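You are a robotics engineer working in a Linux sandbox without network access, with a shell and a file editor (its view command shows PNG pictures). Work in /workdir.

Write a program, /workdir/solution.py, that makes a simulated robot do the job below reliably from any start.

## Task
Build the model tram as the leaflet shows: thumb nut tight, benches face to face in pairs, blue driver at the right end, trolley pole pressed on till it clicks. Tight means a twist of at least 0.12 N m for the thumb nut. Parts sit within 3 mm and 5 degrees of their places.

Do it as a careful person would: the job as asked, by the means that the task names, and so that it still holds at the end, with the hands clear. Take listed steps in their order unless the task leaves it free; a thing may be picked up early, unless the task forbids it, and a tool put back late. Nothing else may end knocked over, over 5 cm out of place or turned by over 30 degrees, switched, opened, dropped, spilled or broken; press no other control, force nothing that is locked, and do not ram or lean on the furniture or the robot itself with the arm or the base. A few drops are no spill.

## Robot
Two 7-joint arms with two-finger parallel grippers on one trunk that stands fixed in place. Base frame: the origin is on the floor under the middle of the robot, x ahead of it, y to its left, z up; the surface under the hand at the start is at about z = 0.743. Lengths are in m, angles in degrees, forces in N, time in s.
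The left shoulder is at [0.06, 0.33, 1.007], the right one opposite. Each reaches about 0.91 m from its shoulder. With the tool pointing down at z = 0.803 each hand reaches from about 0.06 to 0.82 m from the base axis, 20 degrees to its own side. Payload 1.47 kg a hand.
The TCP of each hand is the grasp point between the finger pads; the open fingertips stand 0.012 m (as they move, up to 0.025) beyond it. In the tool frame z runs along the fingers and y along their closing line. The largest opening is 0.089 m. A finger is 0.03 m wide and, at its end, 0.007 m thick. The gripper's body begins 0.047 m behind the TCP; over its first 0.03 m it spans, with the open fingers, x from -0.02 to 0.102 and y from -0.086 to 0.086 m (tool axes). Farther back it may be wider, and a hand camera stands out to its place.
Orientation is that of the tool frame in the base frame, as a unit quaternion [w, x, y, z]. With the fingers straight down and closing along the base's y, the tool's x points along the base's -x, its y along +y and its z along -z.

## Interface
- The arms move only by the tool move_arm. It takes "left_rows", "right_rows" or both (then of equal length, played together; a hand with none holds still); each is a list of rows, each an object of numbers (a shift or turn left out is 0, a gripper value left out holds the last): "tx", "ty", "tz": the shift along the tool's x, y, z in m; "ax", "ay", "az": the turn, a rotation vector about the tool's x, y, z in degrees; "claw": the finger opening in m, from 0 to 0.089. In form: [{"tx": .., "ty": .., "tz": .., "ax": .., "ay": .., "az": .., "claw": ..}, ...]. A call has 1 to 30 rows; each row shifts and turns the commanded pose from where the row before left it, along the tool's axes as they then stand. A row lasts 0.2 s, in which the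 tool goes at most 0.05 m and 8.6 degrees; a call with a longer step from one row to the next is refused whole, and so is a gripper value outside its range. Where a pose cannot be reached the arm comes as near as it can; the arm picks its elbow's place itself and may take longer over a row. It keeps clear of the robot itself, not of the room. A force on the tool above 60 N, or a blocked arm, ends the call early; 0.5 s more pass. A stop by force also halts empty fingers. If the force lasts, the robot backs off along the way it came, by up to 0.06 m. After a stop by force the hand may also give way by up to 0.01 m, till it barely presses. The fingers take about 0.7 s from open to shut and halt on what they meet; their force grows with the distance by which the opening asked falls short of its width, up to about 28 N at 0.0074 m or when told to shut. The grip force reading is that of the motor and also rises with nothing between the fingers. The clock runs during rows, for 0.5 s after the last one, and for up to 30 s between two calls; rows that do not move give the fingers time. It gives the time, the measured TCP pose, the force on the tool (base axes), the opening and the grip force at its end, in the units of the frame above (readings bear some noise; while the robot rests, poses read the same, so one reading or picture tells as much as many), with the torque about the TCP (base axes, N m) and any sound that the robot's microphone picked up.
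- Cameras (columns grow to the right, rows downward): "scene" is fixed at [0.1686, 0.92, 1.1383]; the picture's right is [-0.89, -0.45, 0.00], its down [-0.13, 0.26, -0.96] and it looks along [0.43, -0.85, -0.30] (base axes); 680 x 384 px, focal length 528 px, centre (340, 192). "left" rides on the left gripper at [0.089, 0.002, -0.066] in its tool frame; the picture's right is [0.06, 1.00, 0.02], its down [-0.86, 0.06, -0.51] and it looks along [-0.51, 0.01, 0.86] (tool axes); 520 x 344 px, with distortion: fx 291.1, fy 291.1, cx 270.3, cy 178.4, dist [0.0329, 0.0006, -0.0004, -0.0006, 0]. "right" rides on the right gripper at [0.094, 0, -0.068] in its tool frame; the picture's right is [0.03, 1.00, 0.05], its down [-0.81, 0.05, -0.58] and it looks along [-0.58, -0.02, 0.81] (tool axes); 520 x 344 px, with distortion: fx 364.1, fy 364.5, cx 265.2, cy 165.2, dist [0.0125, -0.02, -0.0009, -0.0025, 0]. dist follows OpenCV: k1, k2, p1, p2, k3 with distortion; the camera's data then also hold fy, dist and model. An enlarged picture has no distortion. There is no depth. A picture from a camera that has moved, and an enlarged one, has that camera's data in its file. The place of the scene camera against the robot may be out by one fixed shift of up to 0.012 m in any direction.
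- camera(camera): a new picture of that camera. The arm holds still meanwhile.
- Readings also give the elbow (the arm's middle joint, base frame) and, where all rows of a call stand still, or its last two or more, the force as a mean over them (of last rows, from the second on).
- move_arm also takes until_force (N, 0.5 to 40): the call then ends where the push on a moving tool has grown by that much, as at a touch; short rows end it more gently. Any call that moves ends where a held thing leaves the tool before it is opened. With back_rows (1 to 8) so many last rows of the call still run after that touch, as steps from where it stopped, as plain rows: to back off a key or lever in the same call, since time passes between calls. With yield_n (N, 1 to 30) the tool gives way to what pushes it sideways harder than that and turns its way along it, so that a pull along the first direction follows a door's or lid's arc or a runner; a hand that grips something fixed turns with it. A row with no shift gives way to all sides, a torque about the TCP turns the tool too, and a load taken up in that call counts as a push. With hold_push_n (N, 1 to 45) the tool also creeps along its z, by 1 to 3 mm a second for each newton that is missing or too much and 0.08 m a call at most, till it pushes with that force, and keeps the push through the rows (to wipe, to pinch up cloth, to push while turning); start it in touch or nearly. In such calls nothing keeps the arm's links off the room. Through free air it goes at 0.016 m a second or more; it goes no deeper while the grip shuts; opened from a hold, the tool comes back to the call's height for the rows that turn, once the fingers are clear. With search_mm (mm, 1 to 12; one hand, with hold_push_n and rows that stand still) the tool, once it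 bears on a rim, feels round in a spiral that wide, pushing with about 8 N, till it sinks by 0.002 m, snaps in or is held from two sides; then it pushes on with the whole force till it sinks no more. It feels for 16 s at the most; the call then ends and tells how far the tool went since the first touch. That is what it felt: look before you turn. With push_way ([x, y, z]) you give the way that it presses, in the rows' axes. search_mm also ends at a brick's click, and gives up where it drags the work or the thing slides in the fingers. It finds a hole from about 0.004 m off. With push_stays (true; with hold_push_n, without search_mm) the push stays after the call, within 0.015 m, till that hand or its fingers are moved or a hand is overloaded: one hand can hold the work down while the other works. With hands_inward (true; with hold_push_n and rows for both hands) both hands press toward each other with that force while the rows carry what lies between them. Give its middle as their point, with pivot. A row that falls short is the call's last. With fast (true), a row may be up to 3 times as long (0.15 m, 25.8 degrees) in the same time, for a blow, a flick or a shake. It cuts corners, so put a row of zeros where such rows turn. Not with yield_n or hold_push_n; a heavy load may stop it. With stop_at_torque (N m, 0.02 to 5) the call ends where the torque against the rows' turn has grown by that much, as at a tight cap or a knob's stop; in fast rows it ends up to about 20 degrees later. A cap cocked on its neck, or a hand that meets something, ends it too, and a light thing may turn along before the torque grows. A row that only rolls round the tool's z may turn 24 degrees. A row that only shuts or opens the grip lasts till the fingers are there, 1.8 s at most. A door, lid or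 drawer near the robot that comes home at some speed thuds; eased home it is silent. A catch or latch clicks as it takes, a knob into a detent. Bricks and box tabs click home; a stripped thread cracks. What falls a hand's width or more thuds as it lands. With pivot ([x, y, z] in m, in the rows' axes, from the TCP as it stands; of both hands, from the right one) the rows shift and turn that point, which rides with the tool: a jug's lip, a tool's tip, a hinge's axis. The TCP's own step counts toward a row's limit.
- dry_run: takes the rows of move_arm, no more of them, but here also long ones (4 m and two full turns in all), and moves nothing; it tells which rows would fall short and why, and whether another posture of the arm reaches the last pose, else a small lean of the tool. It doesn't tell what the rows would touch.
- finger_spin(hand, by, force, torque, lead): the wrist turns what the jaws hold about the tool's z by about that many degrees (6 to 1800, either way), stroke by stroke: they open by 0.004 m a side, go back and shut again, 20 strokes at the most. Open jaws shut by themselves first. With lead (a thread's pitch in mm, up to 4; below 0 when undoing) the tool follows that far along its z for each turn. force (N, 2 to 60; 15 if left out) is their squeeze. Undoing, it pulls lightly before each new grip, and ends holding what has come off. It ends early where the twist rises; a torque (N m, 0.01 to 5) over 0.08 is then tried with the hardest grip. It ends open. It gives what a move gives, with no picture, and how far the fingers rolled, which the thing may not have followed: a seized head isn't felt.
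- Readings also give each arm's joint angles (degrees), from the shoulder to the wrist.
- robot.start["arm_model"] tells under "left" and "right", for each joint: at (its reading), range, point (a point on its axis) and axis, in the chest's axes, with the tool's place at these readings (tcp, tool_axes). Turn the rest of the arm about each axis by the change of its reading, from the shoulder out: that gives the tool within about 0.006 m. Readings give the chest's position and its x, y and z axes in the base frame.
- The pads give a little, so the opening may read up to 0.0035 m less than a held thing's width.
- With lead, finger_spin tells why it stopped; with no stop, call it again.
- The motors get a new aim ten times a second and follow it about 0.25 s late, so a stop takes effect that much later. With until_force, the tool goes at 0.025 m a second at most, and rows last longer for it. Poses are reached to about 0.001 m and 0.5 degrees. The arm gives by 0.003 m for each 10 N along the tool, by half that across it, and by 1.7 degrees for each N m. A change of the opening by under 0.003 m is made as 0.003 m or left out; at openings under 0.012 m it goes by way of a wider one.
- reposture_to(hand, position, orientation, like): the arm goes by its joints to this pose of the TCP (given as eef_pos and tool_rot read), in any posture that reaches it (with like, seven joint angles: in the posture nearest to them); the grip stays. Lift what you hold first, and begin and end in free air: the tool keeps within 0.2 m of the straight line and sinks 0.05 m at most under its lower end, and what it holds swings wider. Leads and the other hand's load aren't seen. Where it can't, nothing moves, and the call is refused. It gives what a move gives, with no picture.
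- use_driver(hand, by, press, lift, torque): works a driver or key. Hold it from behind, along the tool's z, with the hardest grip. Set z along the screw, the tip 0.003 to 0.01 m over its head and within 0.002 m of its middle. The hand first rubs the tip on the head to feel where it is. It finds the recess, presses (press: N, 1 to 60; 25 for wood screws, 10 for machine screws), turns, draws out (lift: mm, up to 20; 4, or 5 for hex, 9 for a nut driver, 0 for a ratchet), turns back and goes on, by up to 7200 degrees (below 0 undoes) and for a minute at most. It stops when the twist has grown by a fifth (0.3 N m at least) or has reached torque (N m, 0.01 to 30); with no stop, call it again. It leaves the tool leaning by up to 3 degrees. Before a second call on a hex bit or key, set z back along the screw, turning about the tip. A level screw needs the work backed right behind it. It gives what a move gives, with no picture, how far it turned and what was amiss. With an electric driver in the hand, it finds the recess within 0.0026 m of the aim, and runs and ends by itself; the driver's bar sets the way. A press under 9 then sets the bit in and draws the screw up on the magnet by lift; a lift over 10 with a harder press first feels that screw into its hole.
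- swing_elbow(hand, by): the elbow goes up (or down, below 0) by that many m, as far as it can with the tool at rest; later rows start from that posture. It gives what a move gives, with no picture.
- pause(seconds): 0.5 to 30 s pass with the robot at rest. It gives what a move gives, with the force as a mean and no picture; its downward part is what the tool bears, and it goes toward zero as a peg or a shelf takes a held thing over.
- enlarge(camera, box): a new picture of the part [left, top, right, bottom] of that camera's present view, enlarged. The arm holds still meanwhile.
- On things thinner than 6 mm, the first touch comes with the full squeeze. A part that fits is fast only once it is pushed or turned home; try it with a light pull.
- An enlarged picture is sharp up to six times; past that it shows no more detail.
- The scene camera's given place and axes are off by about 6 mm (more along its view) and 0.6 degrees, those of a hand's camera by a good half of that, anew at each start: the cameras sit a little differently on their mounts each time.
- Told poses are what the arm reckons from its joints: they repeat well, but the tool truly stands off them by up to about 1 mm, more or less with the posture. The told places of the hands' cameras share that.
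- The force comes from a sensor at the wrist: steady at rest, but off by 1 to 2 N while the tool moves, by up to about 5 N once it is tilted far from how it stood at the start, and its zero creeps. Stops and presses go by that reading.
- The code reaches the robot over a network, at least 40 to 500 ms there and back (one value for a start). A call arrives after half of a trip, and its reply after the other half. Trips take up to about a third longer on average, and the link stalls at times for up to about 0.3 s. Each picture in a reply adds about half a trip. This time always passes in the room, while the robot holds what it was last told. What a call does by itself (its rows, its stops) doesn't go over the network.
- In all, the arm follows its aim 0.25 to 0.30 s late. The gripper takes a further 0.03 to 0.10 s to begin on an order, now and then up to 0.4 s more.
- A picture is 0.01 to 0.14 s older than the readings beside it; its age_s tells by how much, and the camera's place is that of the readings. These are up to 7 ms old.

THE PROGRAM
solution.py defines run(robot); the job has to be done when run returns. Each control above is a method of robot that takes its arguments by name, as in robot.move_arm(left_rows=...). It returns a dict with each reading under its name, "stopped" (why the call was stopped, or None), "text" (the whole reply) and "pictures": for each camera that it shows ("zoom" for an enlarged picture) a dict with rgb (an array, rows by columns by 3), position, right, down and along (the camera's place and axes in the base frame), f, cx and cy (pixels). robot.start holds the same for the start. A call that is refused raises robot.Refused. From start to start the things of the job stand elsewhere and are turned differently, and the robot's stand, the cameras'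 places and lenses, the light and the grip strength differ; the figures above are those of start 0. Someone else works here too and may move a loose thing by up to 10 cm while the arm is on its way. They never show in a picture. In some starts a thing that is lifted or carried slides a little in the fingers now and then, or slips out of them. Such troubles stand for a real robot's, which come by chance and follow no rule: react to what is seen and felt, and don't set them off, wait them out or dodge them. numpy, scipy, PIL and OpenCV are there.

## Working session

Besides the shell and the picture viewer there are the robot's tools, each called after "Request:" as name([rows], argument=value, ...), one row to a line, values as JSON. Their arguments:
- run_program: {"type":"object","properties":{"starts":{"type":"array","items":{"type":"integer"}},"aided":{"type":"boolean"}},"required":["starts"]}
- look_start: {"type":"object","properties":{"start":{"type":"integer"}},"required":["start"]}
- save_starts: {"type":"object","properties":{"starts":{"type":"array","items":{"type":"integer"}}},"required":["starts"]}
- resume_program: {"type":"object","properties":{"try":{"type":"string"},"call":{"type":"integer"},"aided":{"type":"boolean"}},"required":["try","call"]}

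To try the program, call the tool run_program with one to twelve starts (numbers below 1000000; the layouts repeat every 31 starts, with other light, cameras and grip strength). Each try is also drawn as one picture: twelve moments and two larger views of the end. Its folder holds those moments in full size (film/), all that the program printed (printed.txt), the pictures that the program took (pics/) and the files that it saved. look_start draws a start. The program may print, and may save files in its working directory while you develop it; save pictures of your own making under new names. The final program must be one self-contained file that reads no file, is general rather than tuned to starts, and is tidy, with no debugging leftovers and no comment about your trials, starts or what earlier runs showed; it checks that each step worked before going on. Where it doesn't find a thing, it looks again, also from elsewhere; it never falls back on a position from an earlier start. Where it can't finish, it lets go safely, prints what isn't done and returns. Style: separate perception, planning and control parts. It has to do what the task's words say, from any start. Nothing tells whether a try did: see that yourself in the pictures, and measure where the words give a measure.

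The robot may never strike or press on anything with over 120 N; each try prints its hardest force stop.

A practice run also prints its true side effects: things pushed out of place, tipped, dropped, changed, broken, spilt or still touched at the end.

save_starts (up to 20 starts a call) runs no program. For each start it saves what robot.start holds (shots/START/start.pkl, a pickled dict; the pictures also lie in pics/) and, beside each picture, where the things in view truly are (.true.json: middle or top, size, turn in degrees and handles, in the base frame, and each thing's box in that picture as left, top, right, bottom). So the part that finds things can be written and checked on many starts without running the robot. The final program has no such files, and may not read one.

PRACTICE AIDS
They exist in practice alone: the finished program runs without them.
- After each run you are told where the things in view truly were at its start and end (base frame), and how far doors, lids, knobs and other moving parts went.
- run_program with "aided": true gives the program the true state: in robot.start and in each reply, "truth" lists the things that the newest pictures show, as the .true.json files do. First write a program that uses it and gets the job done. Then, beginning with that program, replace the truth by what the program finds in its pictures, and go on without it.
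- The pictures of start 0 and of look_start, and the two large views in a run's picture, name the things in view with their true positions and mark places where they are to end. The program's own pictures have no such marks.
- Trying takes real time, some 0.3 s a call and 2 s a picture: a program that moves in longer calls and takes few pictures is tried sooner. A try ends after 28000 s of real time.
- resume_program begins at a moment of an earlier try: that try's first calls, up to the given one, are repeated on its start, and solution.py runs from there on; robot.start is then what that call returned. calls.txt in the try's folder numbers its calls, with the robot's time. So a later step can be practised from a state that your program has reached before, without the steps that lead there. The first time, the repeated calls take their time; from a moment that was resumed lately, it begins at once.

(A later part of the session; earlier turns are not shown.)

```bash
cd /workdir && cat src/f_plan.py
```

```text
# ======================================================================================
# Planning: grips, places to set things down, handovers and viewpoints
# ======================================================================================

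SPREAD = 14.0
BACKED_OFF = shift(z=-45)


class World:
    """What is believed of the table: the loose things on it, and the parts built in, by seat name."""

    def __init__(self, table):
        self.table, self.loose, self.model, self.reserved = table, [], {}, []

    def bodies(self, but=None):
        return [body for body in [*self.loose, *self.model.values(), self.table.leaflet] if body and body is not but]

    def known(self, but=None):
        return [body for body in self.bodies(but) if body.kind != 'stray']

    def terrain(self, but=None):
        return Terrain(self.table, self.bodies(but))

    def of_kind(self, kind):
        return [body for body in self.loose if body.kind == kind]

    def left_to_build(self, kind):
        return COUNTS[kind] - sum(body.kind == kind for body in self.model.values())

    def is_short_of(self, kind):
        return kind != 'full rack' and len(self.of_kind(kind)) < self.left_to_build(kind)

    def note(self, new):
        """Takes in a body that was seen, in place of any stray that stood for it."""
        self.loose = [body for body in self.loose if not new.is_same(body) and
                      (body.kind != 'stray' or norm((body.middle - new.middle)[:2]) > body.shape.radius)] + [new]

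    def forget(self, lost):
        """Drops a body that is not where it was; the rack and the sides in it go together."""
        racks = [rack for rack in self.of_kind('rack') if norm((rack.middle - lost.middle)[:2]) < 30]
        self.loose = [body for body in self.loose if body is not lost
                      and all(norm((rack.middle - body.middle)[:2]) > 30 for rack in racks)]

    def place_of(self, seat):
        return self.model[seat.base].pose @ seat.pose

    def assembly(self, name, whole=False, but=None):
        """A part joined with those that sit on it, or with the whole model; and all other bodies."""
        base = self.model[name]
        names = [name, *[seat.name for seat in SEATS if whole or seat.base == name]]
        parts = [part for key, part in self.model.items() if key in names and part is not but]
        shape = Assembly([part.at(inv(base.pose) @ part.pose) for part in parts])
        return Body(base.kind, base.pose, shape), [body for body in self.known() if body not in parts]

    def move_model(self, part, pose):
        """Moves the whole model so that one of its parts gets a pose."""
        change = pose @ inv(part.pose)
        for body in self.model.values():
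            body.pose = change @ body.pose


@dataclass
class Grips:
    """Tool poses in a part's frame, with the width held and a cost for each."""
    poses: np.ndarray
    widths: np.ndarray
    costs: np.ndarray

    def best(self, more_costs, count=None):
        """Some of the grips that stay possible with more costs, the cheapest first."""
        costs = self.costs + more_costs
        kept = cheapest(costs, count)
        return Grips(self.poses[kept], self.widths[kept], costs[kept])


@dataclass
class Plan:
    """An arm takes a body with a grip and brings it to its seat (ending) or to a goal: a free spot or the other hand."""
    cost: float
    side: str
    body: Body
    grip: np.ndarray
    width: float
    goal: np.ndarray = None
    ending: np.ndarray = None
    onward: 'Plan' = None


@functools.cache
def moving_grips(kind):
    """Grips from all around a part's pinches in which only the pads touch it."""
    shape, found = SHAPES[kind], []
    for point, axis, width in PINCHES[kind]:
        frame = shift(*point)
        along = unit(np.cross(axis, np.cross(axis, Z if abs(axis[2]) < 0.8 else Y)))
        frame[:3, :3] = np.c_[np.cross(axis, along), axis, along]
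        hands = [hand_at(width + extra).shape for extra in (1, SPREAD)]
        is_small = width < 10 or shape.radius < 25
        asides, depths = ((0, -8, 8, -12.5, 12.5), (2, 3.5, 6, 10)) if is_small else ((0, -8, 8), (3, 6, 10))
        for lean, flip, depth, aside in itertools.product(range(0, 360, 15), (0, 180), depths, asides):
            grip = frame @ turn(Y * lean) @ turn(Z * flip) @ shift(aside, 0, depth - tip_length(width))
            points = apply(inv(grip), shape.skin)
            points = points[points[:, 2] < 26]
            if all(hand.distance(points).min() > 0.1 for hand in hands):
                lever = norm((point - shape.middle)[:2])
                found.append((grip, width, 6 / depth + abs(aside) / 8 + lever / 30 + (6 if width == 6 else 0)))
    return Grips(*map(np.array, zip(*found)))


@functools.cache
def seating_grips(kind):
    """The grips with which a part can be built in, and for each the part's pose against its seat."""
    tip, width = SEATING_GRIPS[kind]
    found = [(likeness @ shift(*tip) @ turn(Z * flip) @ DOWN @ shift(z=-tip_length(width)), width, 0.0, inv(likeness))
             for flip in (0, 180) for likeness in likenesses(kind)]
    *grips, endings = map(np.array, zip(*found))
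    return Grips(*grips), endings


@functools.cache
def handover_costs(kind):
    """For each moving grip and each seating grip, a cost for how narrowly the two hands miss each other."""
    grips, (seatings, _) = moving_grips(kind), seating_grips(kind)
    costs = np.full((len(grips.poses), len(seatings.poses)), np.inf)
    for k, n in np.ndindex(costs.shape) if SHAPES[kind].radius > 35 else ():
        giving, taking = hand_at(round(grips.widths[k]) + 8), hand_at(seatings.widths[n] + SPREAD)
        between = inv(seatings.poses[n]) @ grips.poses[k]
        room = min(taking.shape.distance(apply(between, giving.fingers[::3])).min(),
                   taking.shape.distance(apply(between, giving.body)).min() - 3)
        costs[k, n] = 12 / room + 2 * max(0, -between[2, 2]) if room > 2.5 else np.inf
    return costs


def entry_costs(kind, place, tools, side):
    """An arm's strain in each way of entry, given the tool's poses with the part seated."""
    return np.array([Posture(place @ slanted(entry) @ inv(place) @ tools, side).strain + 0.05 * rank
                     for rank, entry in enumerate(ENTRIES.get(kind, [()]))])


def best_entry(arm, place):
    kind = arm.load.kind
    return ENTRIES.get(kind, [()])[entry_costs(kind, place, place @ inv(arm.load.pose), arm.side).argmin()]


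def lean_costs(tools):
    lean = np.degrees(np.arccos(np.clip(-tools[..., 2, 2], -1, 1)))
    return np.where((lean < 68) & (np.abs(tools[..., 2, 1]) < 0.75), lean / 20 + (lean / 50) ** 4, np.inf)


def effort(tools, side):
    """The cost of an arm's tool poses near the table: strain and lean, and infinite out of reach."""
    return Posture(tools, side).strain + lean_costs(tools)


def barred_by_table(grips, pose, level=0.0):
    """Infinite for the grips on a part in which the hand would meet the table, else zero."""
    tools, lowest = pose @ grips.poses, np.zeros(len(grips.poses))
    for width in np.unique(grips.widths):
        some = grips.widths == width
        lowest[some] = (tools[some, 2, :3] @ hand_at(round(width)).shape.hull.T).min(1) + tools[some, 2, 3]
    return np.where(lowest > level + 0.6, 0, np.inf)


def cheapest(costs, limit=None):
    """The flat indices of the lowest finite costs, the lowest first."""
    order = np.argsort(costs, axis=None)[:limit]
    return order[np.isfinite(costs.ravel()[order])]


def in_order(costs, limit=None):
    return zip(*np.unravel_index(cheapest(costs, limit), costs.shape))


def by_cost(plans):
    return sorted(plans, key=lambda plan: plan.cost)


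class Planner:
    """Finds ways to bring one loose body to its seat, or to other places on the table."""

    def __init__(self, world, body, ignored=None, kept_free=()):
        others = [other for other in world.bodies(body) if other is not ignored]
        self.world, self.body, self.kind = world, body, body.kind
        self.terrain, self.ground = Terrain(world.table, others), Terrain(world.table, [*others, *world.reserved, *kept_free])

    def _fits(self, tool, width, side):
        approach = np.array([tool, tool @ shift(z=-20), tool @ BACKED_OFF])
        return self.terrain.headroom(tool, width, side) > 0.4 \
            and self.terrain.headroom(approach, width + SPREAD, side).min() > 0.4

    def _pick_costs(self, grips, side):
        """What it costs an arm to take the body where it lies with each grip."""
        tools = self.body.pose @ grips.poses
        costs = effort(tools, side) + barred_by_table(grips, self.body.pose, self.world.table.level - 0.2)
        for k in cheapest(costs + grips.costs):
            costs[k] += 0 if self._fits(tools[k], grips.widths[k], side) else np.inf
        return costs

    def _picks(self):
        return {side: self._pick_costs(moving_grips(self.kind), side) for side in SIDES}

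    def _seating_costs(self, seat, side):
        """What it costs an arm to build the part in with each seating grip."""
        place, (grips, endings) = self.world.place_of(seat), seating_grips(self.kind)
        held = endings @ grips.poses
        room = self.terrain.headroom(shift(z=seat.depth + 25) @ place @ held, grips.widths[0], side)
        looking = Posture(shift(z=20) @ lookouts(self.world, seat)[:, None] @ held, side).strain.min(0)
        looks_outward = (seat.pose @ held)[:, 0, 0] * seat.pose[0, 3] < -40
        costs = np.maximum(looking, entry_costs(self.kind, place, place @ held, side).min(0)) + 1.5 * looks_outward
        return np.where(room > -20, costs, np.inf)

    def direct(self, seat):
        (grips, endings), plans = seating_grips(self.kind), []
        for side in SIDES:
            costs = self._seating_costs(seat, side) + self._pick_costs(grips, side)
            plans += [Plan(costs[k], side, self.body, grips.poses[k], grips.widths[k], ending=endings[k])
                      for k in cheapest(costs, 3)]
        return by_cost(plans)

    def spots(self, up):
        """Resting poses on free parts of the table, with a cost for distance and lack of room."""
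        body, table = self.body, self.world.table
        grid = np.array(list(itertools.product(range(320, 800, 40), range(-600, 640, 40), [table.level])))
        room = self.ground.free_radius(grid) - body.shape.radius * (0.6 if body.shape.radius > 60 else 1)
        grid, room = grid[room > 14], room[room > 14]
        turned = np.array([resting(self.kind, up, yaw, np.zeros(3)) for yaw in range(0, 360, 30)])
        poses = (np.array([shift(*spot) for spot in grid]).reshape(-1, 1, 4, 4) @ turned).reshape(-1, 4, 4)
        costs = np.repeat(norm(grid - body.middle) / 200 + 40 / room, len(turned))
        points = apply_each(poses, body.shape.skin[::3])
        free = (self.ground.above(points * (1, 1, 0) + Z * table.level, 22) > -1) & (table.edge_gap(points).min(-1) > 30) \
            & (norm(points - apply(body.pose, body.shape.skin[::3])).max(-1) > 8)
        return poses[free], costs[free]

    def moves(self, goals, goal_costs):
        """Plans that set the body down at one of some poses, which all have the same direction up."""
        plans = []
        for side in SIDES:
            near = cheapest(np.where(norm(goals[:, :3, 3] - shoulder(side)) < 830, goal_costs, np.inf), 900)
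            near = np.r_[near[:100], near[100::5]]
            if not len(near):
                continue
            grips = moving_grips(self.kind)
            standing = lean_costs(goals[0] @ grips.poses) + barred_by_table(grips, goals[0], self.world.table.level)
            grips, taken = grips.best(self._picks[side] + standing, 240), set()
            tools = goals[near, None] @ grips.poses
            total = goal_costs[near, None] + grips.costs + Posture(tools, side).strain
            for row, k in in_order(total, 1500):
                if len(taken) < 12 and not {('goal', row), ('grip', k)} & taken and self._fits(tools[row, k], grips.widths[k], side):
                    taken |= {('goal', row), ('grip', k)}
                    plans.append(Plan(total[row, k], side, self.body, grips.poses[k], grips.widths[k], goals[near[row]]))
        return by_cost(plans)

    def set_downs(self, arm):
        """Free places where an arm can stand what it holds, the best first."""
        spots = [(goals @ release, costs + cost) for up in faces(self.kind)
                 for goals, costs in [self.spots(up)] for cost, release in releases(self.kind, up)
                 if len(goals) and np.isfinite(lean_costs(goals[0] @ release @ inv(arm.load.pose)))]
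        goals, costs = (np.concatenate(column) for column in zip(self.spots(self.body.pose[2, :3]), *spots))
        tools = goals @ inv(arm.load.pose)
        return (goals[k] for k in cheapest(costs + effort(tools, arm.side), 600)
                if self._fits(shift(z=8) @ tools[k], arm.width, arm.side))

    def _onward_grips(self, seat, rank, side):
        """The grips with which an arm gets the part on from a face: to its seat, the other hand or an easier face."""
        ups = faces(self.kind)
        rests = [resting(self.kind, up, 0, np.zeros(3)) for up in ups]
        if ups[rank][2] == 1:
            grips, costs = seating_grips(self.kind)[0], self._seating_costs(seat, side)
        else:
            grips = moving_grips(self.kind)
            costs = (handover_costs(self.kind) + self._seating_costs(seat, OTHER[side])).min(1)
            for up, rest in zip(ups[:rank], rests) if self.kind != 'pole' else ():
                for cost, release in releases(self.kind, up):
                    turned = cost + lean_costs(rest @ release @ grips.poses) + barred_by_table(grips, rest @ release)
                    costs = np.minimum(costs, turned + 8 * (up[2] < 1))
        return grips.best(costs + lean_costs(rests[rank] @ grips.poses) + barred_by_table(grips, rests[rank]), 30)

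    def stagings(self, seat, rank):
        """Plans that lay the body on one of its faces, at a spot from where it can be got on."""
        up, grips, picks = faces(self.kind)[rank], moving_grips(self.kind), np.minimum(*self._picks.values())
        rest, ways = resting(self.kind, up, 0, np.zeros(3)), releases(self.kind, up)
        ways = [ways[k] for k in cheapest(np.array([
            cost + (grips.costs + picks + lean_costs(rest @ release @ grips.poses) + barred_by_table(grips, rest @ release)).min()
            for cost, release in ways]), 3)]
        goals, costs = self.spots(up)
        onward = np.full(len(goals), np.inf)
        for side in SIDES if ways else ():
            grips = self._onward_grips(seat, rank, side)
            total = grips.costs + Posture(goals[:, None] @ grips.poses, side).strain
            for row in cheapest(costs + total.min(1, initial=np.inf), 700):
                k = total[row].argmin()
                if total[row, k] < onward[row] and self._fits(goals[row] @ grips.poses[k], grips.widths[k], side):
                    onward[row] = total[row, k]
        return by_cost(plan for cost, release in ways for plan in self.moves(goals @ release, costs + cost + 1.5 * onward + 4))

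    def handovers(self, seat):
        """Plans in which one hand lifts the body and the other takes it over with a seating grip."""
        grips, (seatings, endings), plans = moving_grips(self.kind), seating_grips(self.kind), []
        for giver, taker in OTHER.items():
            pairs = (grips.costs + self._picks[giver])[:, None] + handover_costs(self.kind) + self._seating_costs(seat, taker)
            for k, n in in_order(pairs, 4):
                for cost, meeting in self._meetings(giver, grips.poses[k], taker, seatings.poses[n]):
                    onward = Plan(0, taker, self.body, seatings.poses[n], seatings.widths[n], ending=endings[n])
                    plans.append(Plan(pairs[k, n] + cost, giver, self.body, grips.poses[k], grips.widths[k], meeting,
                                      onward=onward))
        return by_cost(plans)

    def _meetings(self, giver, giving, taker, taking):
        """Poses of a part, low over free table, that both hands reach with their grips."""
        level, inward = self.world.table.level, -SIDES[taker]
        grid = np.array(list(itertools.product(range(400, 720, 40), range(-240, 280, 40), (level + 90, level + 170))))
        costs = 60 / np.clip(self.ground.free_radius(grid), 10, 80) + np.abs(grid[:, 1]) / 200 + (grid[:, 2] - level) / 60
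        best = np.argsort(costs)[:40]
        turned = np.array([turn(Z * yaw) @ turn(X * inward * lean) @ turn(Z * roll) @ DOWN for yaw, lean, roll in
                           itertools.product(range(-60, 61, 20), range(25, 105, 15), range(0, 360, 20))])
        takes = np.array([shift(*spot) for spot in grid[best]])[:, None] @ turned
        parts = takes @ inv(taking)
        gives = parts @ giving
        total = costs[best, None] + Posture(takes, taker).strain + Posture(gives, giver).strain \
            + 3 * norm(takes[..., :3, 2] - unit(inward * Y - Z)) + 3 * norm(gives[..., :3, 2] + unit(inward * Y + Z))
        clear = ((total[k], parts[k]) for k in in_order(total, 400)
                 if min(self.terrain.headroom(takes[k], 40, taker), self.terrain.headroom(gives[k], 40, giver),
                        self.terrain.above(apply(parts[k], self.body.shape.skin), 22)) > 30)
        return itertools.islice(clear, 0, 30, 15)

    def plans(self, seat):
        """Plans that bring the body to its seat or nearer to it, the best first."""
        yield from self.direct(seat)
        first_lying = int(self.kind != 'pole')
        yield from self.stagings(seat, 0) if first_lying else ()
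        yield from self.handovers(seat)
        for rank in range(first_lying, len(faces(self.kind))):
            yield from self.stagings(seat, rank)


def in_the_way(body, places):
    """Whether a body lies too near each of some places of the plinth."""
    margin = {'floor': 18, 'truck': 22, 'wheelset': 22, 'tray': 10, 'peg': 10, 'stray': 10, 'leaflet': 70}.get(body.kind, 32)
    local = (apply(body.pose, body.shape.skin[::2])[:, :2] - places[:, None, :2, 3]) @ places[:, :2, :2]
    return (np.abs(local) < SHAPES['plinth'].high[:2] + margin).all(-1).any(-1)


def work_places(world, plinth):
    """Places for the plinth, its present one first, with costs for poor reach, for clearing and for the move."""
    table = world.table
    moves = np.array(list(itertools.product(range(420, 700, 20), range(-200, 220, 20), range(-90, 91, 15))))
    places = np.array([plinth.pose, *[shift(x, y, table.level) @ turn(Z * (heading(plinth.pose[:, 0]) + yaw))
                                      for x, y, yaw in moves]])
    costs = np.r_[0, 3 + norm(moves[:, :2] - plinth.middle[:2]) / 150 + np.abs(moves[:, 2]) / 90]
    tools = np.array([shift(x, 0, 175) @ turn(Z * flip) @ DOWN for x in (-95, 0, 95) for flip in (0, 180)])
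    strains = np.array([Posture(places[:, None] @ tools, side).strain for side in SIDES])
    costs += np.minimum(strains, 4).mean((0, 2)) * 4
    costs += np.where(np.isfinite(strains.reshape(2, -1, 3, 2).min((0, 3))).all(1), 0, 100)
    edge = table.edge_gap(apply_each(places, plinth.shape.hull)).min(-1)
    costs += np.where(edge > 20, 60 / np.clip(edge, 20, 100), 100)
    for body in world.bodies(plinth):
        movable = body.kind not in (*FIXTURES, 'side')
        costs[1:] += in_the_way(body, places[1:]) * ((2.5 if body.shape.radius > 30 else 1.5) if movable else 1000)
    return places, np.where(costs < 500, costs, np.inf)


def viewpoint(mount, target, distance, attitude, above_middle=0.15):
    """The tool pose of a given attitude whose camera sees a target from a distance, clear of the fingers."""
    camera = attitude @ mount
    return shift(*(target - distance * unit(camera[:3, :3] @ (0, -above_middle, 1)) - camera[:3, 3])) @ attitude


def attitude(yaw, tilt, ahead=0):
    """A tool that points down with its camera toward yaw; tilt steepens the view, ahead leans it along x."""
    return turn(Y * -ahead) @ turn(Z * yaw) @ turn(Y * -tilt) @ DOWN


def viewpoints(terrain, arm, target, distance, yaw, tilt):
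    """Reachable viewpoints for a target with room below them, the nearest to the wished one first."""
    changes = np.array(list(itertools.product(range(-180, 180, 15), (-15, 0, 15, 30), (0, 15, 30), (0, 60))))
    tools = np.array([viewpoint(arm.mount, target, distance + farther, attitude(yaw + around, tilt + steeper, ahead))
                      for around, steeper, ahead, farther in changes])
    costs = Posture(tools, arm.side).strain + norm(changes / (15, 15, 20, 60))
    return (tools[k] for k in cheapest(costs) if terrain.headroom(tools[k], arm.opening, arm.side, (22, 22)) > 14)


def lookouts(world, seat):
    """Poses of a held part, clear above the model, in which the hand's camera sees past it to its seat."""
    part = Body(seat.kind, world.place_of(seat))
    rise = max(body.hull[:, 2].max() for body in world.model.values()) + 12 - part.hull[:, 2].min()
    aside = 58 if seat.kind in ('truck', 'floor', 'roof') else 0
    return np.array([part.pose @ shift(0, end * aside, rise) for end in ENDS])


def easiest_first(tools, side):
    return tools[cheapest(Posture(tools, side).strain + norm(tools[:, :2, 3]) / 1000)]
```

```bash
cd /workdir/dev && cat t10.py && time python3 t10.py 0 2>&1 | tail -20
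```

```text
# planner over all layouts (truth only: no nut, pole, fixtures)
from t5 import *
def fake_world(s):
    B=true_bodies(s); z=[b for b in B if b.kind=='floor'][0].pose[2,3]
    T=Table(z); T.frame=shift(min(b.hull[:,0].min() for b in B)-30); T.low=np.array([0,min(-640,min(b.hull[:,1].min() for b in B)-70)]); T.high=np.array([760,max(640,max(b.hull[:,1].max() for b in B)+70)])
    for b in B: b.pose[2,3]=z-b.shape.low[2]+(4 if b.kind=='side' else 0)
    W=World(T); W.loose=B; S=W.of_kind('side'); P=S[0].pose.copy(); P[:3,3]=(S[0].pose[:3,3]+S[1].pose[:3,3])/2-4*Z; B.append(Body('rack',P))
    return W
if __name__=='__main__':
  for s in map(int,sys.argv[1:]):
    t=time.time(); W=fake_world(s); pl=W.of_kind('plinth')[0]; out=[]
    places,costs=work_places(W,pl); k=costs.argmin()
    out.append(f'plinth {pl.middle[:2].round()} c{costs[0]:.1f}')
    if k:
        way=[b for b in W.loose if b is not pl and in_the_way(b,places[k:k+1])[0]]
        out.append(f'-> {places[k][:2,3]} c{costs[k]:.1f} clear {[b.kind for b in way]}')
        W.reserved=[Body('stray',places[k],Shape([block(300,150,(0,5),'wood')]))]
        for b in way:
            P=Planner(W,b); m=P.moves(*P.spots(Z))
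            if m: b.pose=m[0].goal
            else: out.append('CANNOT CLEAR')
        m=Planner(W,pl).moves(places[k:k+1],np.zeros(1)); out.append(f'move {m[0].cost:.1f}' if m else 'NO MOVE'); pl.pose=places[k]; W.reserved=[]
    W.loose.remove(pl); W.model['plinth']=pl
    for seat in SEATS:
        txt=''
        for it in range(3):
            ps=[p for b in W.of_kind(seat.kind) for p in Planner(W,b).direct(seat)] or [p for b in W.of_kind(seat.kind) for p in itertools.islice(Planner(W,b).plans(seat),1)]
            if not ps:
                if W.of_kind(seat.kind): txt+='NONE'
                break
            p=min(ps,key=lambda p:p.cost); txt+=p.side[0].upper()+f'{p.cost:.0f}'
            if p.goal is None or p.onward: W.loose.remove(p.body); txt+='H' if p.onward else ''; break
            txt+=f'(lean{angle_between((p.body.pose@p.grip)[:3,2],-Z):.0f})>'; p.body.pose=p.goal
        if '>' in txt or 'NONE' in txt or 'H' in txt: out.append(seat.kind+':'+txt)
        W.model[seat.name]=Body(seat.kind,W.place_of(seat))
    print(s,f'{time.time()-t:.0f}s',' '.join(out),flush=True)
0 31s plinth [716. -49.] c112.1 -> [640.  20.] c8.3 clear [] move 2.1 bench:R8(lean15)>R1 bench:NONE driver:R6(lean0)>L0 cab:R7(lean0)>L0 cab:R9(lean30)>R0 roof:L13(lean15)>L0
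real	0m31.526s
user	0m32.034s
sys	0m0.122s
```

```bash
cd /workdir && cat src/b_kit.py src/d_fallen.py
```

```text
# ======================================================================================
# The kit: what the things look like, where they can be held, and where they belong
# ======================================================================================

COLOURS = {
    'table': (67, 85, 66), 'red': (115, 40, 37), 'blue': (33, 49, 90), 'brown': (70, 42, 26),
    'yellow': (125, 86, 13), 'cream': (170, 162, 140), 'brass': (90, 65, 10), 'wood': (140, 108, 72),
    'black': (36, 36, 34), 'grey': (89, 90, 90), 'steel': (105, 105, 98), 'cobble': (100, 94, 85),
    'kerb': (46, 43, 38), 'white': (150, 146, 135), 'skin': (115, 90, 62), 'finger': (30, 29, 25),
    'stripe': (75, 48, 22),
}
PAINT = {name: number for number, name in enumerate(COLOURS)}
ENDS = (-1, 1)
ALONG_X, ALONG_Y = turn((0, 90, 0)), turn((-90, 0, 0))


def plinth_solids():
    solids = [block(260, 110, (0, 11.99), 'kerb'), block(260, 110, (11.97, 12), 'cobble'),
              block(60, (-55.4, -54), (1.5, 10), 'brass'), block(26, 20, (12, 40), 'black'),
              lathe([(6, 40), (6, 62.5), (4, 64)], 'steel')]
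    for y in (-15, 15):
        solids.append(block(260, 2.6, (12, 15), 'kerb', (0, y)))
        for x, way in itertools.product((-32, 32), ENDS):
            solids.append(Solid([(x + way * dx, y + dy, z) for dy in (-3, 3) for dx, z in
                                 ((5.2, 15), (5.2, 16.5), (11, 22.5), (14, 22.5), (14, 15))], 'black'))
    return solids


def wheelset_solids():
    solids = [rod(21.8, (12.5, 17.5), 'black', sides=20), rod(21.8, (-17.5, -12.5), 'black', sides=20),
              rod(12, 25, 'grey'), rod(4, 52, 'steel')]
    return [solid.moved(ALONG_Y) for solid in solids]


def truck_solids():
    solids = [block(108, 50, (16, 20), 'black'), rod(6.8, (16, 20))]
    for end in ENDS:
        solids += [block(108, 5.3, (0, 16), 'black', (0, end * 22.35)), rod(6, (20, 24.5), 'black', (end * 39, 0)),
                   lathe([(6, 24.5), (4, 26)], 'steel', (end * 39, 0))]
    return solids


def floor_solids():
    solids = [block(220, 58, (0, 3), 'red'), block(220, 58, (3, 8), 'wood'), rod(6.6, (0, 8))]
    for end in ENDS:
        solids += [block(16.8, 24.8, (3, 8), at=(end * 24, 0)), block(16.8, 24.8, (3, 8), at=(end * 54, 0)),
                   rod(12.8, (3, 8), at=(end * 74, 0)), block(22.7, 48.7, (3, 8), at=(end * 95, 0)),
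                   block(132.7, 10.7, (3, 8), at=(0, end * 21)), rod(6.6, (0, 8), at=(end * 39, 0))]
    return solids


def nut_solids():
    return [rod(12, (0, 4), 'brass'), rod(20.76, (4, 13), 'brass', sides=12).moved(turn(Z * 15)), rod(6.6, (0, 13))]


def bench_solids():
    return [block(15.7, 23.8, (0.8, 12.7), 'brown'), block((-7.8, -4.3), 23.7, (12.7, 28.4), 'brown'),
            block((-4.3, 7.7), 22.9, (12.7, 14.6), 'red'), block(12, 20, (0, 0.8), 'brown')]


def figure_solids(paint):
    return [lathe([(12, 0), (12, 22.3), (5.4, 27.3)], paint), lathe([(11.9, 35.6), (9.2, 39)], paint),
            lathe([(5.2, 27.3), (9, 29.9), (10.4, 32.5), (9, 35.6)], 'skin')]


def side_solids():
    wall = (-3, 1)
    return [block(132, 10, (0, 4.8), 'yellow'), block(132, wall, (4.8, 26.5), 'yellow'),
            block(132, wall, (48, 56), 'cream'), block(132, (-3.4, -2), (22.5, 26.3), 'stripe'),
            *[block(4.8, wall, (26.5, 48), 'cream', (post * 21.2, 0)) for post in range(-3, 4)]]


def cab_solids():
    front = (7, 11)
    solids = [block(22, 48, (0, 4), 'yellow'), block(front, 48, (0, 26.5), 'yellow'),
              block(front, 48, (48, 56), 'cream'), block((11, 11.4), 48, (22, 25.5), 'stripe'),
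              rod(9, (11, 12.5), 'brass').moved(shift(z=15) @ ALONG_X)]
    for end in ENDS:
        wall = (0, end * 22)
        solids += [block(22, 4, (0, 26.5), 'yellow', wall), block(22, 4, (48, 56), 'cream', wall),
                   block(front, 4, (26.5, 48), 'cream', wall), block((-11, -7), 4, (26.5, 48), 'cream', wall),
                   block(front, 4, (26.5, 48), 'cream', (0, end * 8))]
    return solids


def roof_solids():
    plug = np.vstack([block(198, 33.7, (0, 6)).points, block(202.7, 38.3, (2.6, 6)).points])
    return [Solid(plug, 'grey'), block(224, 55.8, (6, 13), 'grey'), block(135, 29, (13, 20.6), 'cream'),
            block(139, 32.3, (20.6, 22.6), 'grey'), lathe([(5.7, 22.6), (5.7, 29.5), (3.8, 31)], 'brass'),
            *[block(12.6, 26.5, (8, 13), at=(end * 94, 0)) for end in ENDS]]


def box_solids():
    return [block(11.9, 25.8, (0, 16.2), 'red'), block(12.1, 20.2, (5.4, 14.5), 'white')]


POLE_ROD = shift(z=13.25) @ turn((0, -61.2, 0))


def pole_solids():
    return [lathe([(24, 0.1), (24, 11.3), (23.2, 13), (5, 15)], 'black', sides=24),
            rod(2.1, (3, 69.1), 'brass', sides=12).moved(POLE_ROD),
            rod(5.9, 2.2, 'brass', sides=12).moved(POLE_ROD @ shift(z=69.1) @ ALONG_Y)]


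RACK_SLOTS = [shift(0, end * 22, 4) for end in ENDS]


def rack_solids():
    return [block(150, 76, (0, 9), 'wood'), *[block(132.6, 10.6, (0, 5)).moved(slot) for slot in RACK_SLOTS]]


def leaflet_shape(ys):
    """The sloping leaflet as a flight of steps; its lower edge runs along y."""
    return Shape([block((x, 210), ys, (0, 1.7 * (x + 10)), 'white') for x in range(0, 170, 10)])


def finger_solids():
    """One finger and its links; the origin is at the tip of its pad, z runs toward the tip."""
    links = np.vstack([block(28, (2, 16), (-40, -34)).points, block(28, (-8, 54), (-75, -62)).points])
    return [block(29, (0, 2), (-36, -0.5), 'finger'), block(31, (2, 7.1), (-37, 0), 'finger'),
            block(16, (7.1, 14), (-45, -8.2), 'finger'), Solid(links, 'finger')]


SHAPES = {kind: Shape(solids) for kind, solids in {
    'plinth': plinth_solids(), 'wheelset': wheelset_solids(), 'truck': truck_solids(), 'floor': floor_solids(),
    'nut': nut_solids(), 'bench': bench_solids(), 'driver': figure_solids('blue'),
    'passenger': figure_solids('red'), 'side': side_solids(), 'cab': cab_solids(), 'roof': roof_solids(),
    'box': box_solids(), 'pole': pole_solids(), 'rack': rack_solids(),
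    'tray': [block(81, 54, (0, 6), 'wood')], 'peg': [block(40, 44, (0, 7.6), 'wood'), rod(5.6, (7.6, 14.5), 'wood')],
    'finger': finger_solids(),
}.items()}


def stocked_rack(*ways):
    """The rack with a side in each slot for which a turn is given."""
    sides = [Body('side', slot @ turn(Z * way)) for slot, way in zip(RACK_SLOTS, ways) if way is not None]
    return Assembly([Body('rack', np.eye(4)), *sides])


def scaled(shape, scale):
    return Shape([solid.moved(np.diag([scale, scale, 1, 1])) for solid in shape.solids])


SHAPES['full rack'] = stocked_rack(0, 180)
VARIANTS = {
    'full rack': [stocked_rack(*ways) for ways in itertools.product((0, 180), repeat=2)],
    'rack': [stocked_rack(*ways) for ways in itertools.product((0, 180, None), repeat=2) if None in ways],
    **{kind: [scaled(SHAPES[kind], scale) for scale in (0.88, 0.94, 1, 1.06, 1.12)] for kind in ('tray', 'peg')},
}
COUNTS = {'plinth': 1, 'floor': 1, 'roof': 1, 'side': 2, 'rack': 1, 'full rack': 1, 'truck': 1, 'tray': 1, 'cab': 2,
          'peg': 1, 'wheelset': 2, 'pole': 1, 'bench': 4, 'box': 2, 'nut': 1, 'driver': 1, 'passenger': 1}
FIXTURES = ('leaflet', 'rack', 'tray', 'peg', 'stray')
FIGURES = ('driver', 'passenger')
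ROUND = ('nut', *FIGURES)
ONE_WAY = ('bench', 'side', 'cab', 'pole')
SQUAT = ('nut', 'bench', 'box')

# The directions of a fallen part that may point up, in the order of how hard it is to right the part from there.
LYING_UPS = {
    'truck': [Y, unit(0.24 * Y - Z)], 'floor': [-Z], 'roof': [unit(0.59 * Y - Z)], 'nut': [X, -Z], 'driver': [X],
    'passenger': [X], 'bench': [-X, Y, -Y, X], 'cab': [X, -X, Y, -Y, -Z], 'box': [Y, X, -Z],
    'side': [unit(Y + 0.04 * Z), unit(-Y + 0.07 * Z)],
}


def usual_ups(kind):
    """The directions of a thing that point up while it rests in its usual way."""
    return [unit(np.array([0.17, end, 0.02])) for end in ENDS] if kind == 'pole' else [Z]


def faces(kind):
    return usual_ups(kind) + LYING_UPS.get(kind, [])


def resting(kind, up, yaw, spot):
    """The pose of a thing that rests with its middle over a spot."""
    shape, pose = SHAPES[kind], turn(Z * yaw) @ turn(swing(up, Z))
    return shift(*(spot - np.r_[apply(pose, shape.middle)[:2], apply(pose, shape.hull)[:, 2].min()])) @ pose


def likenesses(kind):
    """The turns that leave a part as it is."""
    if kind in ROUND:
        return [turn(Z * angle) for angle in range(0, 360, 30)]
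    if kind == 'wheelset':
        return [turn(Z * end) @ turn(Y * roll) for end in (0, 180) for roll in range(0, 360, 15)]
    return [np.eye(4)] if kind in ONE_WAY else [np.eye(4), turn(Z * 180)]


def releases(kind, up):
    """The poses, against one at rest, in which a part may be let go, with their costs; squat parts tip home."""
    rest, found = resting(kind, up, 0, np.zeros(3)), {}
    tilts = [20 * end * axis for end in ENDS for axis in (X, Y) if kind in SQUAT]
    for tilt, likeness in itertools.product([np.zeros(3), *tilts], likenesses(kind)):
        pose = turn(tilt) @ rest @ likeness
        pose = shift(z=-Body(kind, pose).hull[:, 2].min()) @ pose
        found.setdefault(tuple(pose[2, :3].round(2)), (norm(tilt) / 20, inv(rest) @ pose))
    return list(found.values())


def at_rest(body, level):
    """A fitted pose, spun level where the part is round, and put on the table where it is all but there."""
    pose, shape = body.pose, body.shape
    if body.kind in ROUND and (body.kind in FIGURES or abs(pose[2, 2]) < 0.9):
        pose = pose @ turn(Z * heading(pose[2]))
    if body.kind == 'wheelset':
        pose = pose @ turn(Y * heading(pose[2, [2, 0]]))
    if apply(pose, shape.hull)[:, 2].min() > level + 2.5:
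        return pose
    if pose[2, 2] > 0 and norm(pose[2, :2]) * shape.radius < 1.5:
        pose = nudge(pose, np.r_[0, 0, 0, swing(pose[:3, 2], Z)], body.middle)
    return shift(z=level - apply(pose, shape.hull)[:, 2].min()) @ pose


def sits_at(body, place):
    """Whether a part is well within the allowed distance and angle of a place."""
    miss = gap(inv(place) @ body.pose, np.eye(4), body.shape.middle)
    counted = (1, 1, 0) if body.kind in ROUND else (1, 0, 1) if body.kind == 'wheelset' else (1, 1, 1)
    return norm(miss[:3]) < 2.5 and norm(miss[3:] * counted) < 4


# Where a face tells a thing's front from its back: the marked strip and a plain one, as (xs, y, zs).
MARKS = {
    'plinth': ((np.linspace(-26, 26, 27), -55, (4, 6, 8)), (np.r_[-100:-40:4, 40:100:4], -55, (4, 6, 8))),
    'side': ((np.linspace(-55, 55, 40), -3, (23.7, 24.7)), (np.linspace(-55, 55, 40), -3, (15, 18))),
}
ABOUT_FACE = {'plinth': turn(Z * 180), 'side': shift(y=-2) @ turn(Z * 180)}

AROUND = [apply(turn(Z * angle), Y) for angle in range(0, 180, 30)]


def across(width, axes, xs=(0,), ys=(0,), zs=(0,)):
    """Where fingers can take a part: the points between the pads, their closing lines, and the width there."""
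    return [(np.array(point), axis, width) for *point, axis in itertools.product(xs, ys, zs, axes)]


PINCHES = {
    'plinth': across(20, [Y], zs=[33]) + across(26, [X], zs=[33]),
    'wheelset': across(52, [Y]) + across(21.8, [X], ys=(-15, 15)),
    'truck': across(50, [Y], (0, -40, 40), zs=(6, 13)) + across(20, [Z], (-44, 44), (-21, 21), [10]),
    'floor': across(58, [Y], (0, -45, 45, -85, 85), zs=[4]) + across(8, [Z], (-74, 74), (-25, 25), [4]),
    'nut': across(20.3, AROUND, zs=(5, 8.5, 12)),
    'bench': across(24, [Y], [-3], zs=[13]) + across(24, [Y], [-6], zs=[19]) + across(24, [Y], [6], zs=[11])
    + across(16, [X], ys=(0, -8, 8), zs=[10]),
    **dict.fromkeys(FIGURES, across(12, AROUND, zs=(17, 21))),
    'side': across(4, [Y], (0, -42, 42), [-1], [47]) + across(56, [Z], (0, -42, 42, -58, 58), [-1], [28])
    + across(10, [Y], (-42, 42), zs=[2.4]),
    'cab': across(48, [Y], zs=(8, 21, 48)) + across(22, [X], ys=(-19, 19), zs=(8, 21, 48)),
    'roof': across(56, [Y], (0, -40, 40, -80, 80), zs=[9]) + across(38.3, [Y], (0, -40, 40), zs=[2.3])
    + across(7, [Z], (-45, 45), (-24, 24), [9.5]) + across(6, AROUND, zs=[28.3]),
    'box': across(26, [Y], zs=[10]) + across(26, [Y], (-4.5, 4.5), zs=(1.5, 14.7)) + across(12, [X], ys=(0, -8, 8), zs=(4, 11)),
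    'pole': [(apply(POLE_ROD, Z * along), POLE_ROD[:3, 0], 2.3) for along in (28, 40, 47)],
}

# The grip from above with which a part is built in: where the fingertips end, and the width along y.
SEATING_GRIPS = {
    'wheelset': ((0, 0, -7), 52), 'truck': ((0, 0, 6), 50), 'floor': ((0, 0, 1.3), 58), 'nut': ((0, 0, 4.5), 20.3),
    'bench': ((0, 0, 7.5), 24), 'driver': ((7.5, 0, 12), 12), 'passenger': ((7.5, 0, 12), 12),
    'side': ((0, -1, 35), 4), 'cab': ((0, 0, 22), 48), 'roof': ((0, 0, 4), 56), 'box': ((0, 0, 7.5), 26),
    'pole': ((5, 0, 3), 24),
}

# How high above its seat a part stays till it is turned or pressed home.
LOOSE_HEIGHTS = {'nut': 6.2, 'pole': 1.5}


def is_grip_usable(kind, slip):
    """Whether the fingers still clear a part's neighbours after it slid by a step, in the tool's axes."""
    return abs(slip[0]) < (3.5 if kind in ROUND else 7) and slip[2] > -2 and abs(slip[4]) < 10


def either_way(*edges):
    return list(itertools.product(*[[(edge, slant), (-edge, slant)] for edge, slant in edges]))


# A foot enters its pocket aslant. Each way of entry lists the edges that lead, in their order, with their slants.
ENTRIES = {
    'bench': either_way((12 * Y, 7), (8 * X, 10)), 'side': either_way((66 * X, 1.5), (-5 * Y, 12)),
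    'cab': either_way((24 * Y, 3.5), (11 * X, 8)), 'box': either_way((13 * Y, 6.5), (6 * X, 13)),
    **dict.fromkeys(FIGURES, [((6 * X, 14),), *either_way((6 * Y, 14))]),
}


def slanted(entry, offsets=(0, 0), shares=(1, 1)):
    """A part's pose against its seat, with each leading edge moved outward and dipped by a share of its slant."""
    pose, corner = np.eye(4), np.zeros(3)
    for (edge, slant), offset, share in zip(entry, offsets, shares):
        pose = shift(*offset * unit(edge)) @ pose @ turn(np.cross(Z, unit(edge)) * slant * share)
        corner = corner + edge
    return shift(*corner) @ pose @ shift(*-corner)


@dataclass(eq=False)
class Seat:
    """Where a part belongs: its pose on an earlier part, and how far it slides down into it."""
    name: str
    kind: str
    base: str
    pose: np.ndarray
    depth: float


def facing(x, y, z, way):
    return shift(x, y, z) @ turn(Z * (0 if way > 0 else 180))


# The leaflet's steps in their order; x runs to the right for one who reads the plinth's nameplate.
SEATS = [
    Seat('left wheelset', 'wheelset', 'plinth', shift(-32, 0, 26), 9),
    Seat('right wheelset', 'wheelset', 'plinth', shift(32, 0, 26), 9),
    Seat('truck', 'truck', 'plinth', shift(z=24), 24),
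    Seat('floor', 'floor', 'truck', shift(z=20), 20),
    Seat('thumb nut', 'nut', 'floor', shift(z=8), 12),
    *[Seat(f'bench {number}', 'bench', 'floor', facing(x, 0, 3, way), 5)
      for number, (x, way) in enumerate(((-54, 1), (-24, -1), (24, 1), (54, -1)), 1)],
    Seat('driver', 'driver', 'floor', facing(74, 0, 3, 1), 5),
    Seat('passenger', 'passenger', 'floor', facing(-74, 0, 3, -1), 5),
    Seat('near side', 'side', 'floor', facing(0, -21, 3, 1), 5),
    Seat('far side', 'side', 'floor', facing(0, 21, 3, -1), 5),
    Seat('right cab', 'cab', 'floor', facing(95, 0, 3, 1), 5),
    Seat('left cab', 'cab', 'floor', facing(-95, 0, 3, -1), 5),
    Seat('roof', 'roof', 'floor', shift(z=53), 6),
    Seat('right destination box', 'box', 'roof', shift(94, 0, 8), 5),
    Seat('left destination box', 'box', 'roof', shift(-94, 0, 8), 5),
    Seat('trolley pole', 'pole', 'roof', shift(z=22.6), 8.4),
]


# ======================================================================================
# Perception: finding a part that may lie any way, as after a fall
# ======================================================================================

@functools.cache
class Portraits:
    """What shows of a part from directions all around: evenly spread points, their paints, and its area."""

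    def __init__(self, kind):
        shape, rises = SHAPES[kind], np.degrees(np.arcsin(np.linspace(-0.997, 0.997, 300)))
        frames = np.array([turn(Z * 137.5 * k) @ turn(Y * (90 - rise)) for k, rise in enumerate(rises)])[:, :3, :3]
        cell, shots = shape.radius / 32, []
        grid = pixel_grid((-36 * cell,) * 2, (36 * cell,) * 2, cell).reshape(-1, 2)
        for frame in frames:
            eye, rays = shape.middle + 280 * frame[:, 2], unit(grid @ frame[:, :2].T - 280 * frame[:, 2])
            depth, _, paint = shape.cast(eye, rays)
            hits = np.flatnonzero(np.isfinite(depth))
            some = hits[np.linspace(0, len(hits) - 1, 120).astype(int)]
            shots.append((eye + rays[some] * depth[some, None], paint[some], len(hits) * cell ** 2))
        self.shape, self.directions = shape, frames[:, :, 2]
        self.points, self.paints, self.areas = map(np.array, zip(*shots))

    def explained_areas(self, poses, view, lead):
        """How much more of a view the part would explain at each pose, given each paint's lead in each pixel."""
        toward_eye = (view.eye - apply_each(poses, self.shape.middle[None])) @ poses[:, :3, :3]
        shot = (toward_eye[:, 0] @ self.directions.T).argmax(1)
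        pixels = view.project(apply_each(poses, self.points[shot]))
        column, row = np.moveaxis(np.clip(np.rint(pixels), 0, view.size - 1).astype(int), -1, 0)
        return (lead[self.paints[shot], row, column] * view.shows(pixels)).mean(1) * self.areas[shot]


def centred(shape, middles, turns):
    """The poses of a shape with its middle at some points."""
    poses = np.tile(np.eye(4), (len(middles), 1, 1))
    poses[:, :3, :3], poses[:, :3, 3] = turns.as_matrix(), middles - turns.apply(shape.middle)
    return poses


def likely_poses(evidences, kind, spot, spread):
    """Lets many random poses around a spot climb to where they explain most; returns the best ones, all different."""
    portraits, shape, random = Portraits(kind), SHAPES[kind], np.random.default_rng(0)
    turns = Rotation.from_quat(random.normal(size=(3000, 4)))
    middles = spot + random.uniform(-spread, spread, (len(turns), 3)) * (1, 1, 0.5)
    for scale, kept in zip(np.geomspace(1, 0.08, 14), np.geomspace(600, 60, 14).astype(int)):
        stride, count = scale * (4 + shape.radius / 12), 6000 // len(turns)
        steps = random.normal(size=(count, len(turns), 6)) * (np.arange(count) > 0)[:, None, None]
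        parent = np.tile(np.arange(len(turns)), count)
        middles = middles[parent] + stride * steps[..., :3].reshape(-1, 3)
        turns = Rotation.from_rotvec(0.25 * scale * steps[..., 3:].reshape(-1, 3)) * turns[parent]
        poses = centred(shape, middles, turns)
        scores = sum(portraits.explained_areas(poses, evidence.view, evidence.blurred_lead(shape.paints, spot, stride / 2))
                     for evidence in evidences).reshape(count, -1)
        best = np.argsort(-scores.max(0))[:kept]
        best += scores.argmax(0)[best] * scores.shape[1]
        middles, turns = middles[best], turns[best]
    distinct = []
    for pose in centred(shape, middles, turns):
        if not any(norm(gap(pose @ likeness, other, shape.middle)) < 25 for other in distinct for likeness in likenesses(kind)):
            distinct.append(pose)
    return distinct[:8]


def find_in_any_pose(evidences, kind, spot, spread):
    """The part that views from several sides show near a spot and that is not known yet, or None."""
    def best_of(poses):
        sightings = [Sighting(evidences, Body(kind, pose), ANY_POSE / 2) for pose in poses]
        return max(sightings, key=lambda s: s.score + s.is_sound - 2 * any(map(s.body.is_same, evidences[0].known)))

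    pose, middle = best_of(likely_poses(evidences, kind, spot, spread)).body.pose, SHAPES[kind].middle
    best = best_of([pose @ shift(*middle) @ turn(half_turn) @ shift(*-middle) for half_turn in 180 * np.eye(4, 3)] + [pose])
    return best.body if best.is_sound and not any(map(best.body.is_same, evidences[0].known)) else None


def clues(evidence, kind, table):
    """The spots where a view best suggests a part of some kind, with the share of it that each would make up."""
    view, shape = evidence.view, SHAPES[kind]
    lead = np.maximum(evidence.lead[np.unique(shape.paints)].max(0), 0) * evidence.within
    pixel = view.pixel_size(view.on_level(view.centre, table.level))
    share = cv2.GaussianBlur(lead, (0, 0), 0.35 * np.sqrt(np.median(Portraits(kind).areas)) / pixel)
    found = []
    while len(found) < 4 and share.max() > 0.1:
        _, strength, _, (column, row) = cv2.minMaxLoc(share)
        distance = min(evidence.depth[row, column], norm(view.on_level((column, row), table.level) - view.eye))
        found.append((strength, view.eye + view.rays((column, row)) * (distance - 10)))
        cv2.circle(share, (column, row), int((shape.radius + 10) / pixel), 0, -1)
    return [(strength, spot) for strength, spot in found if table.edge_gap(spot) > -10]
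```

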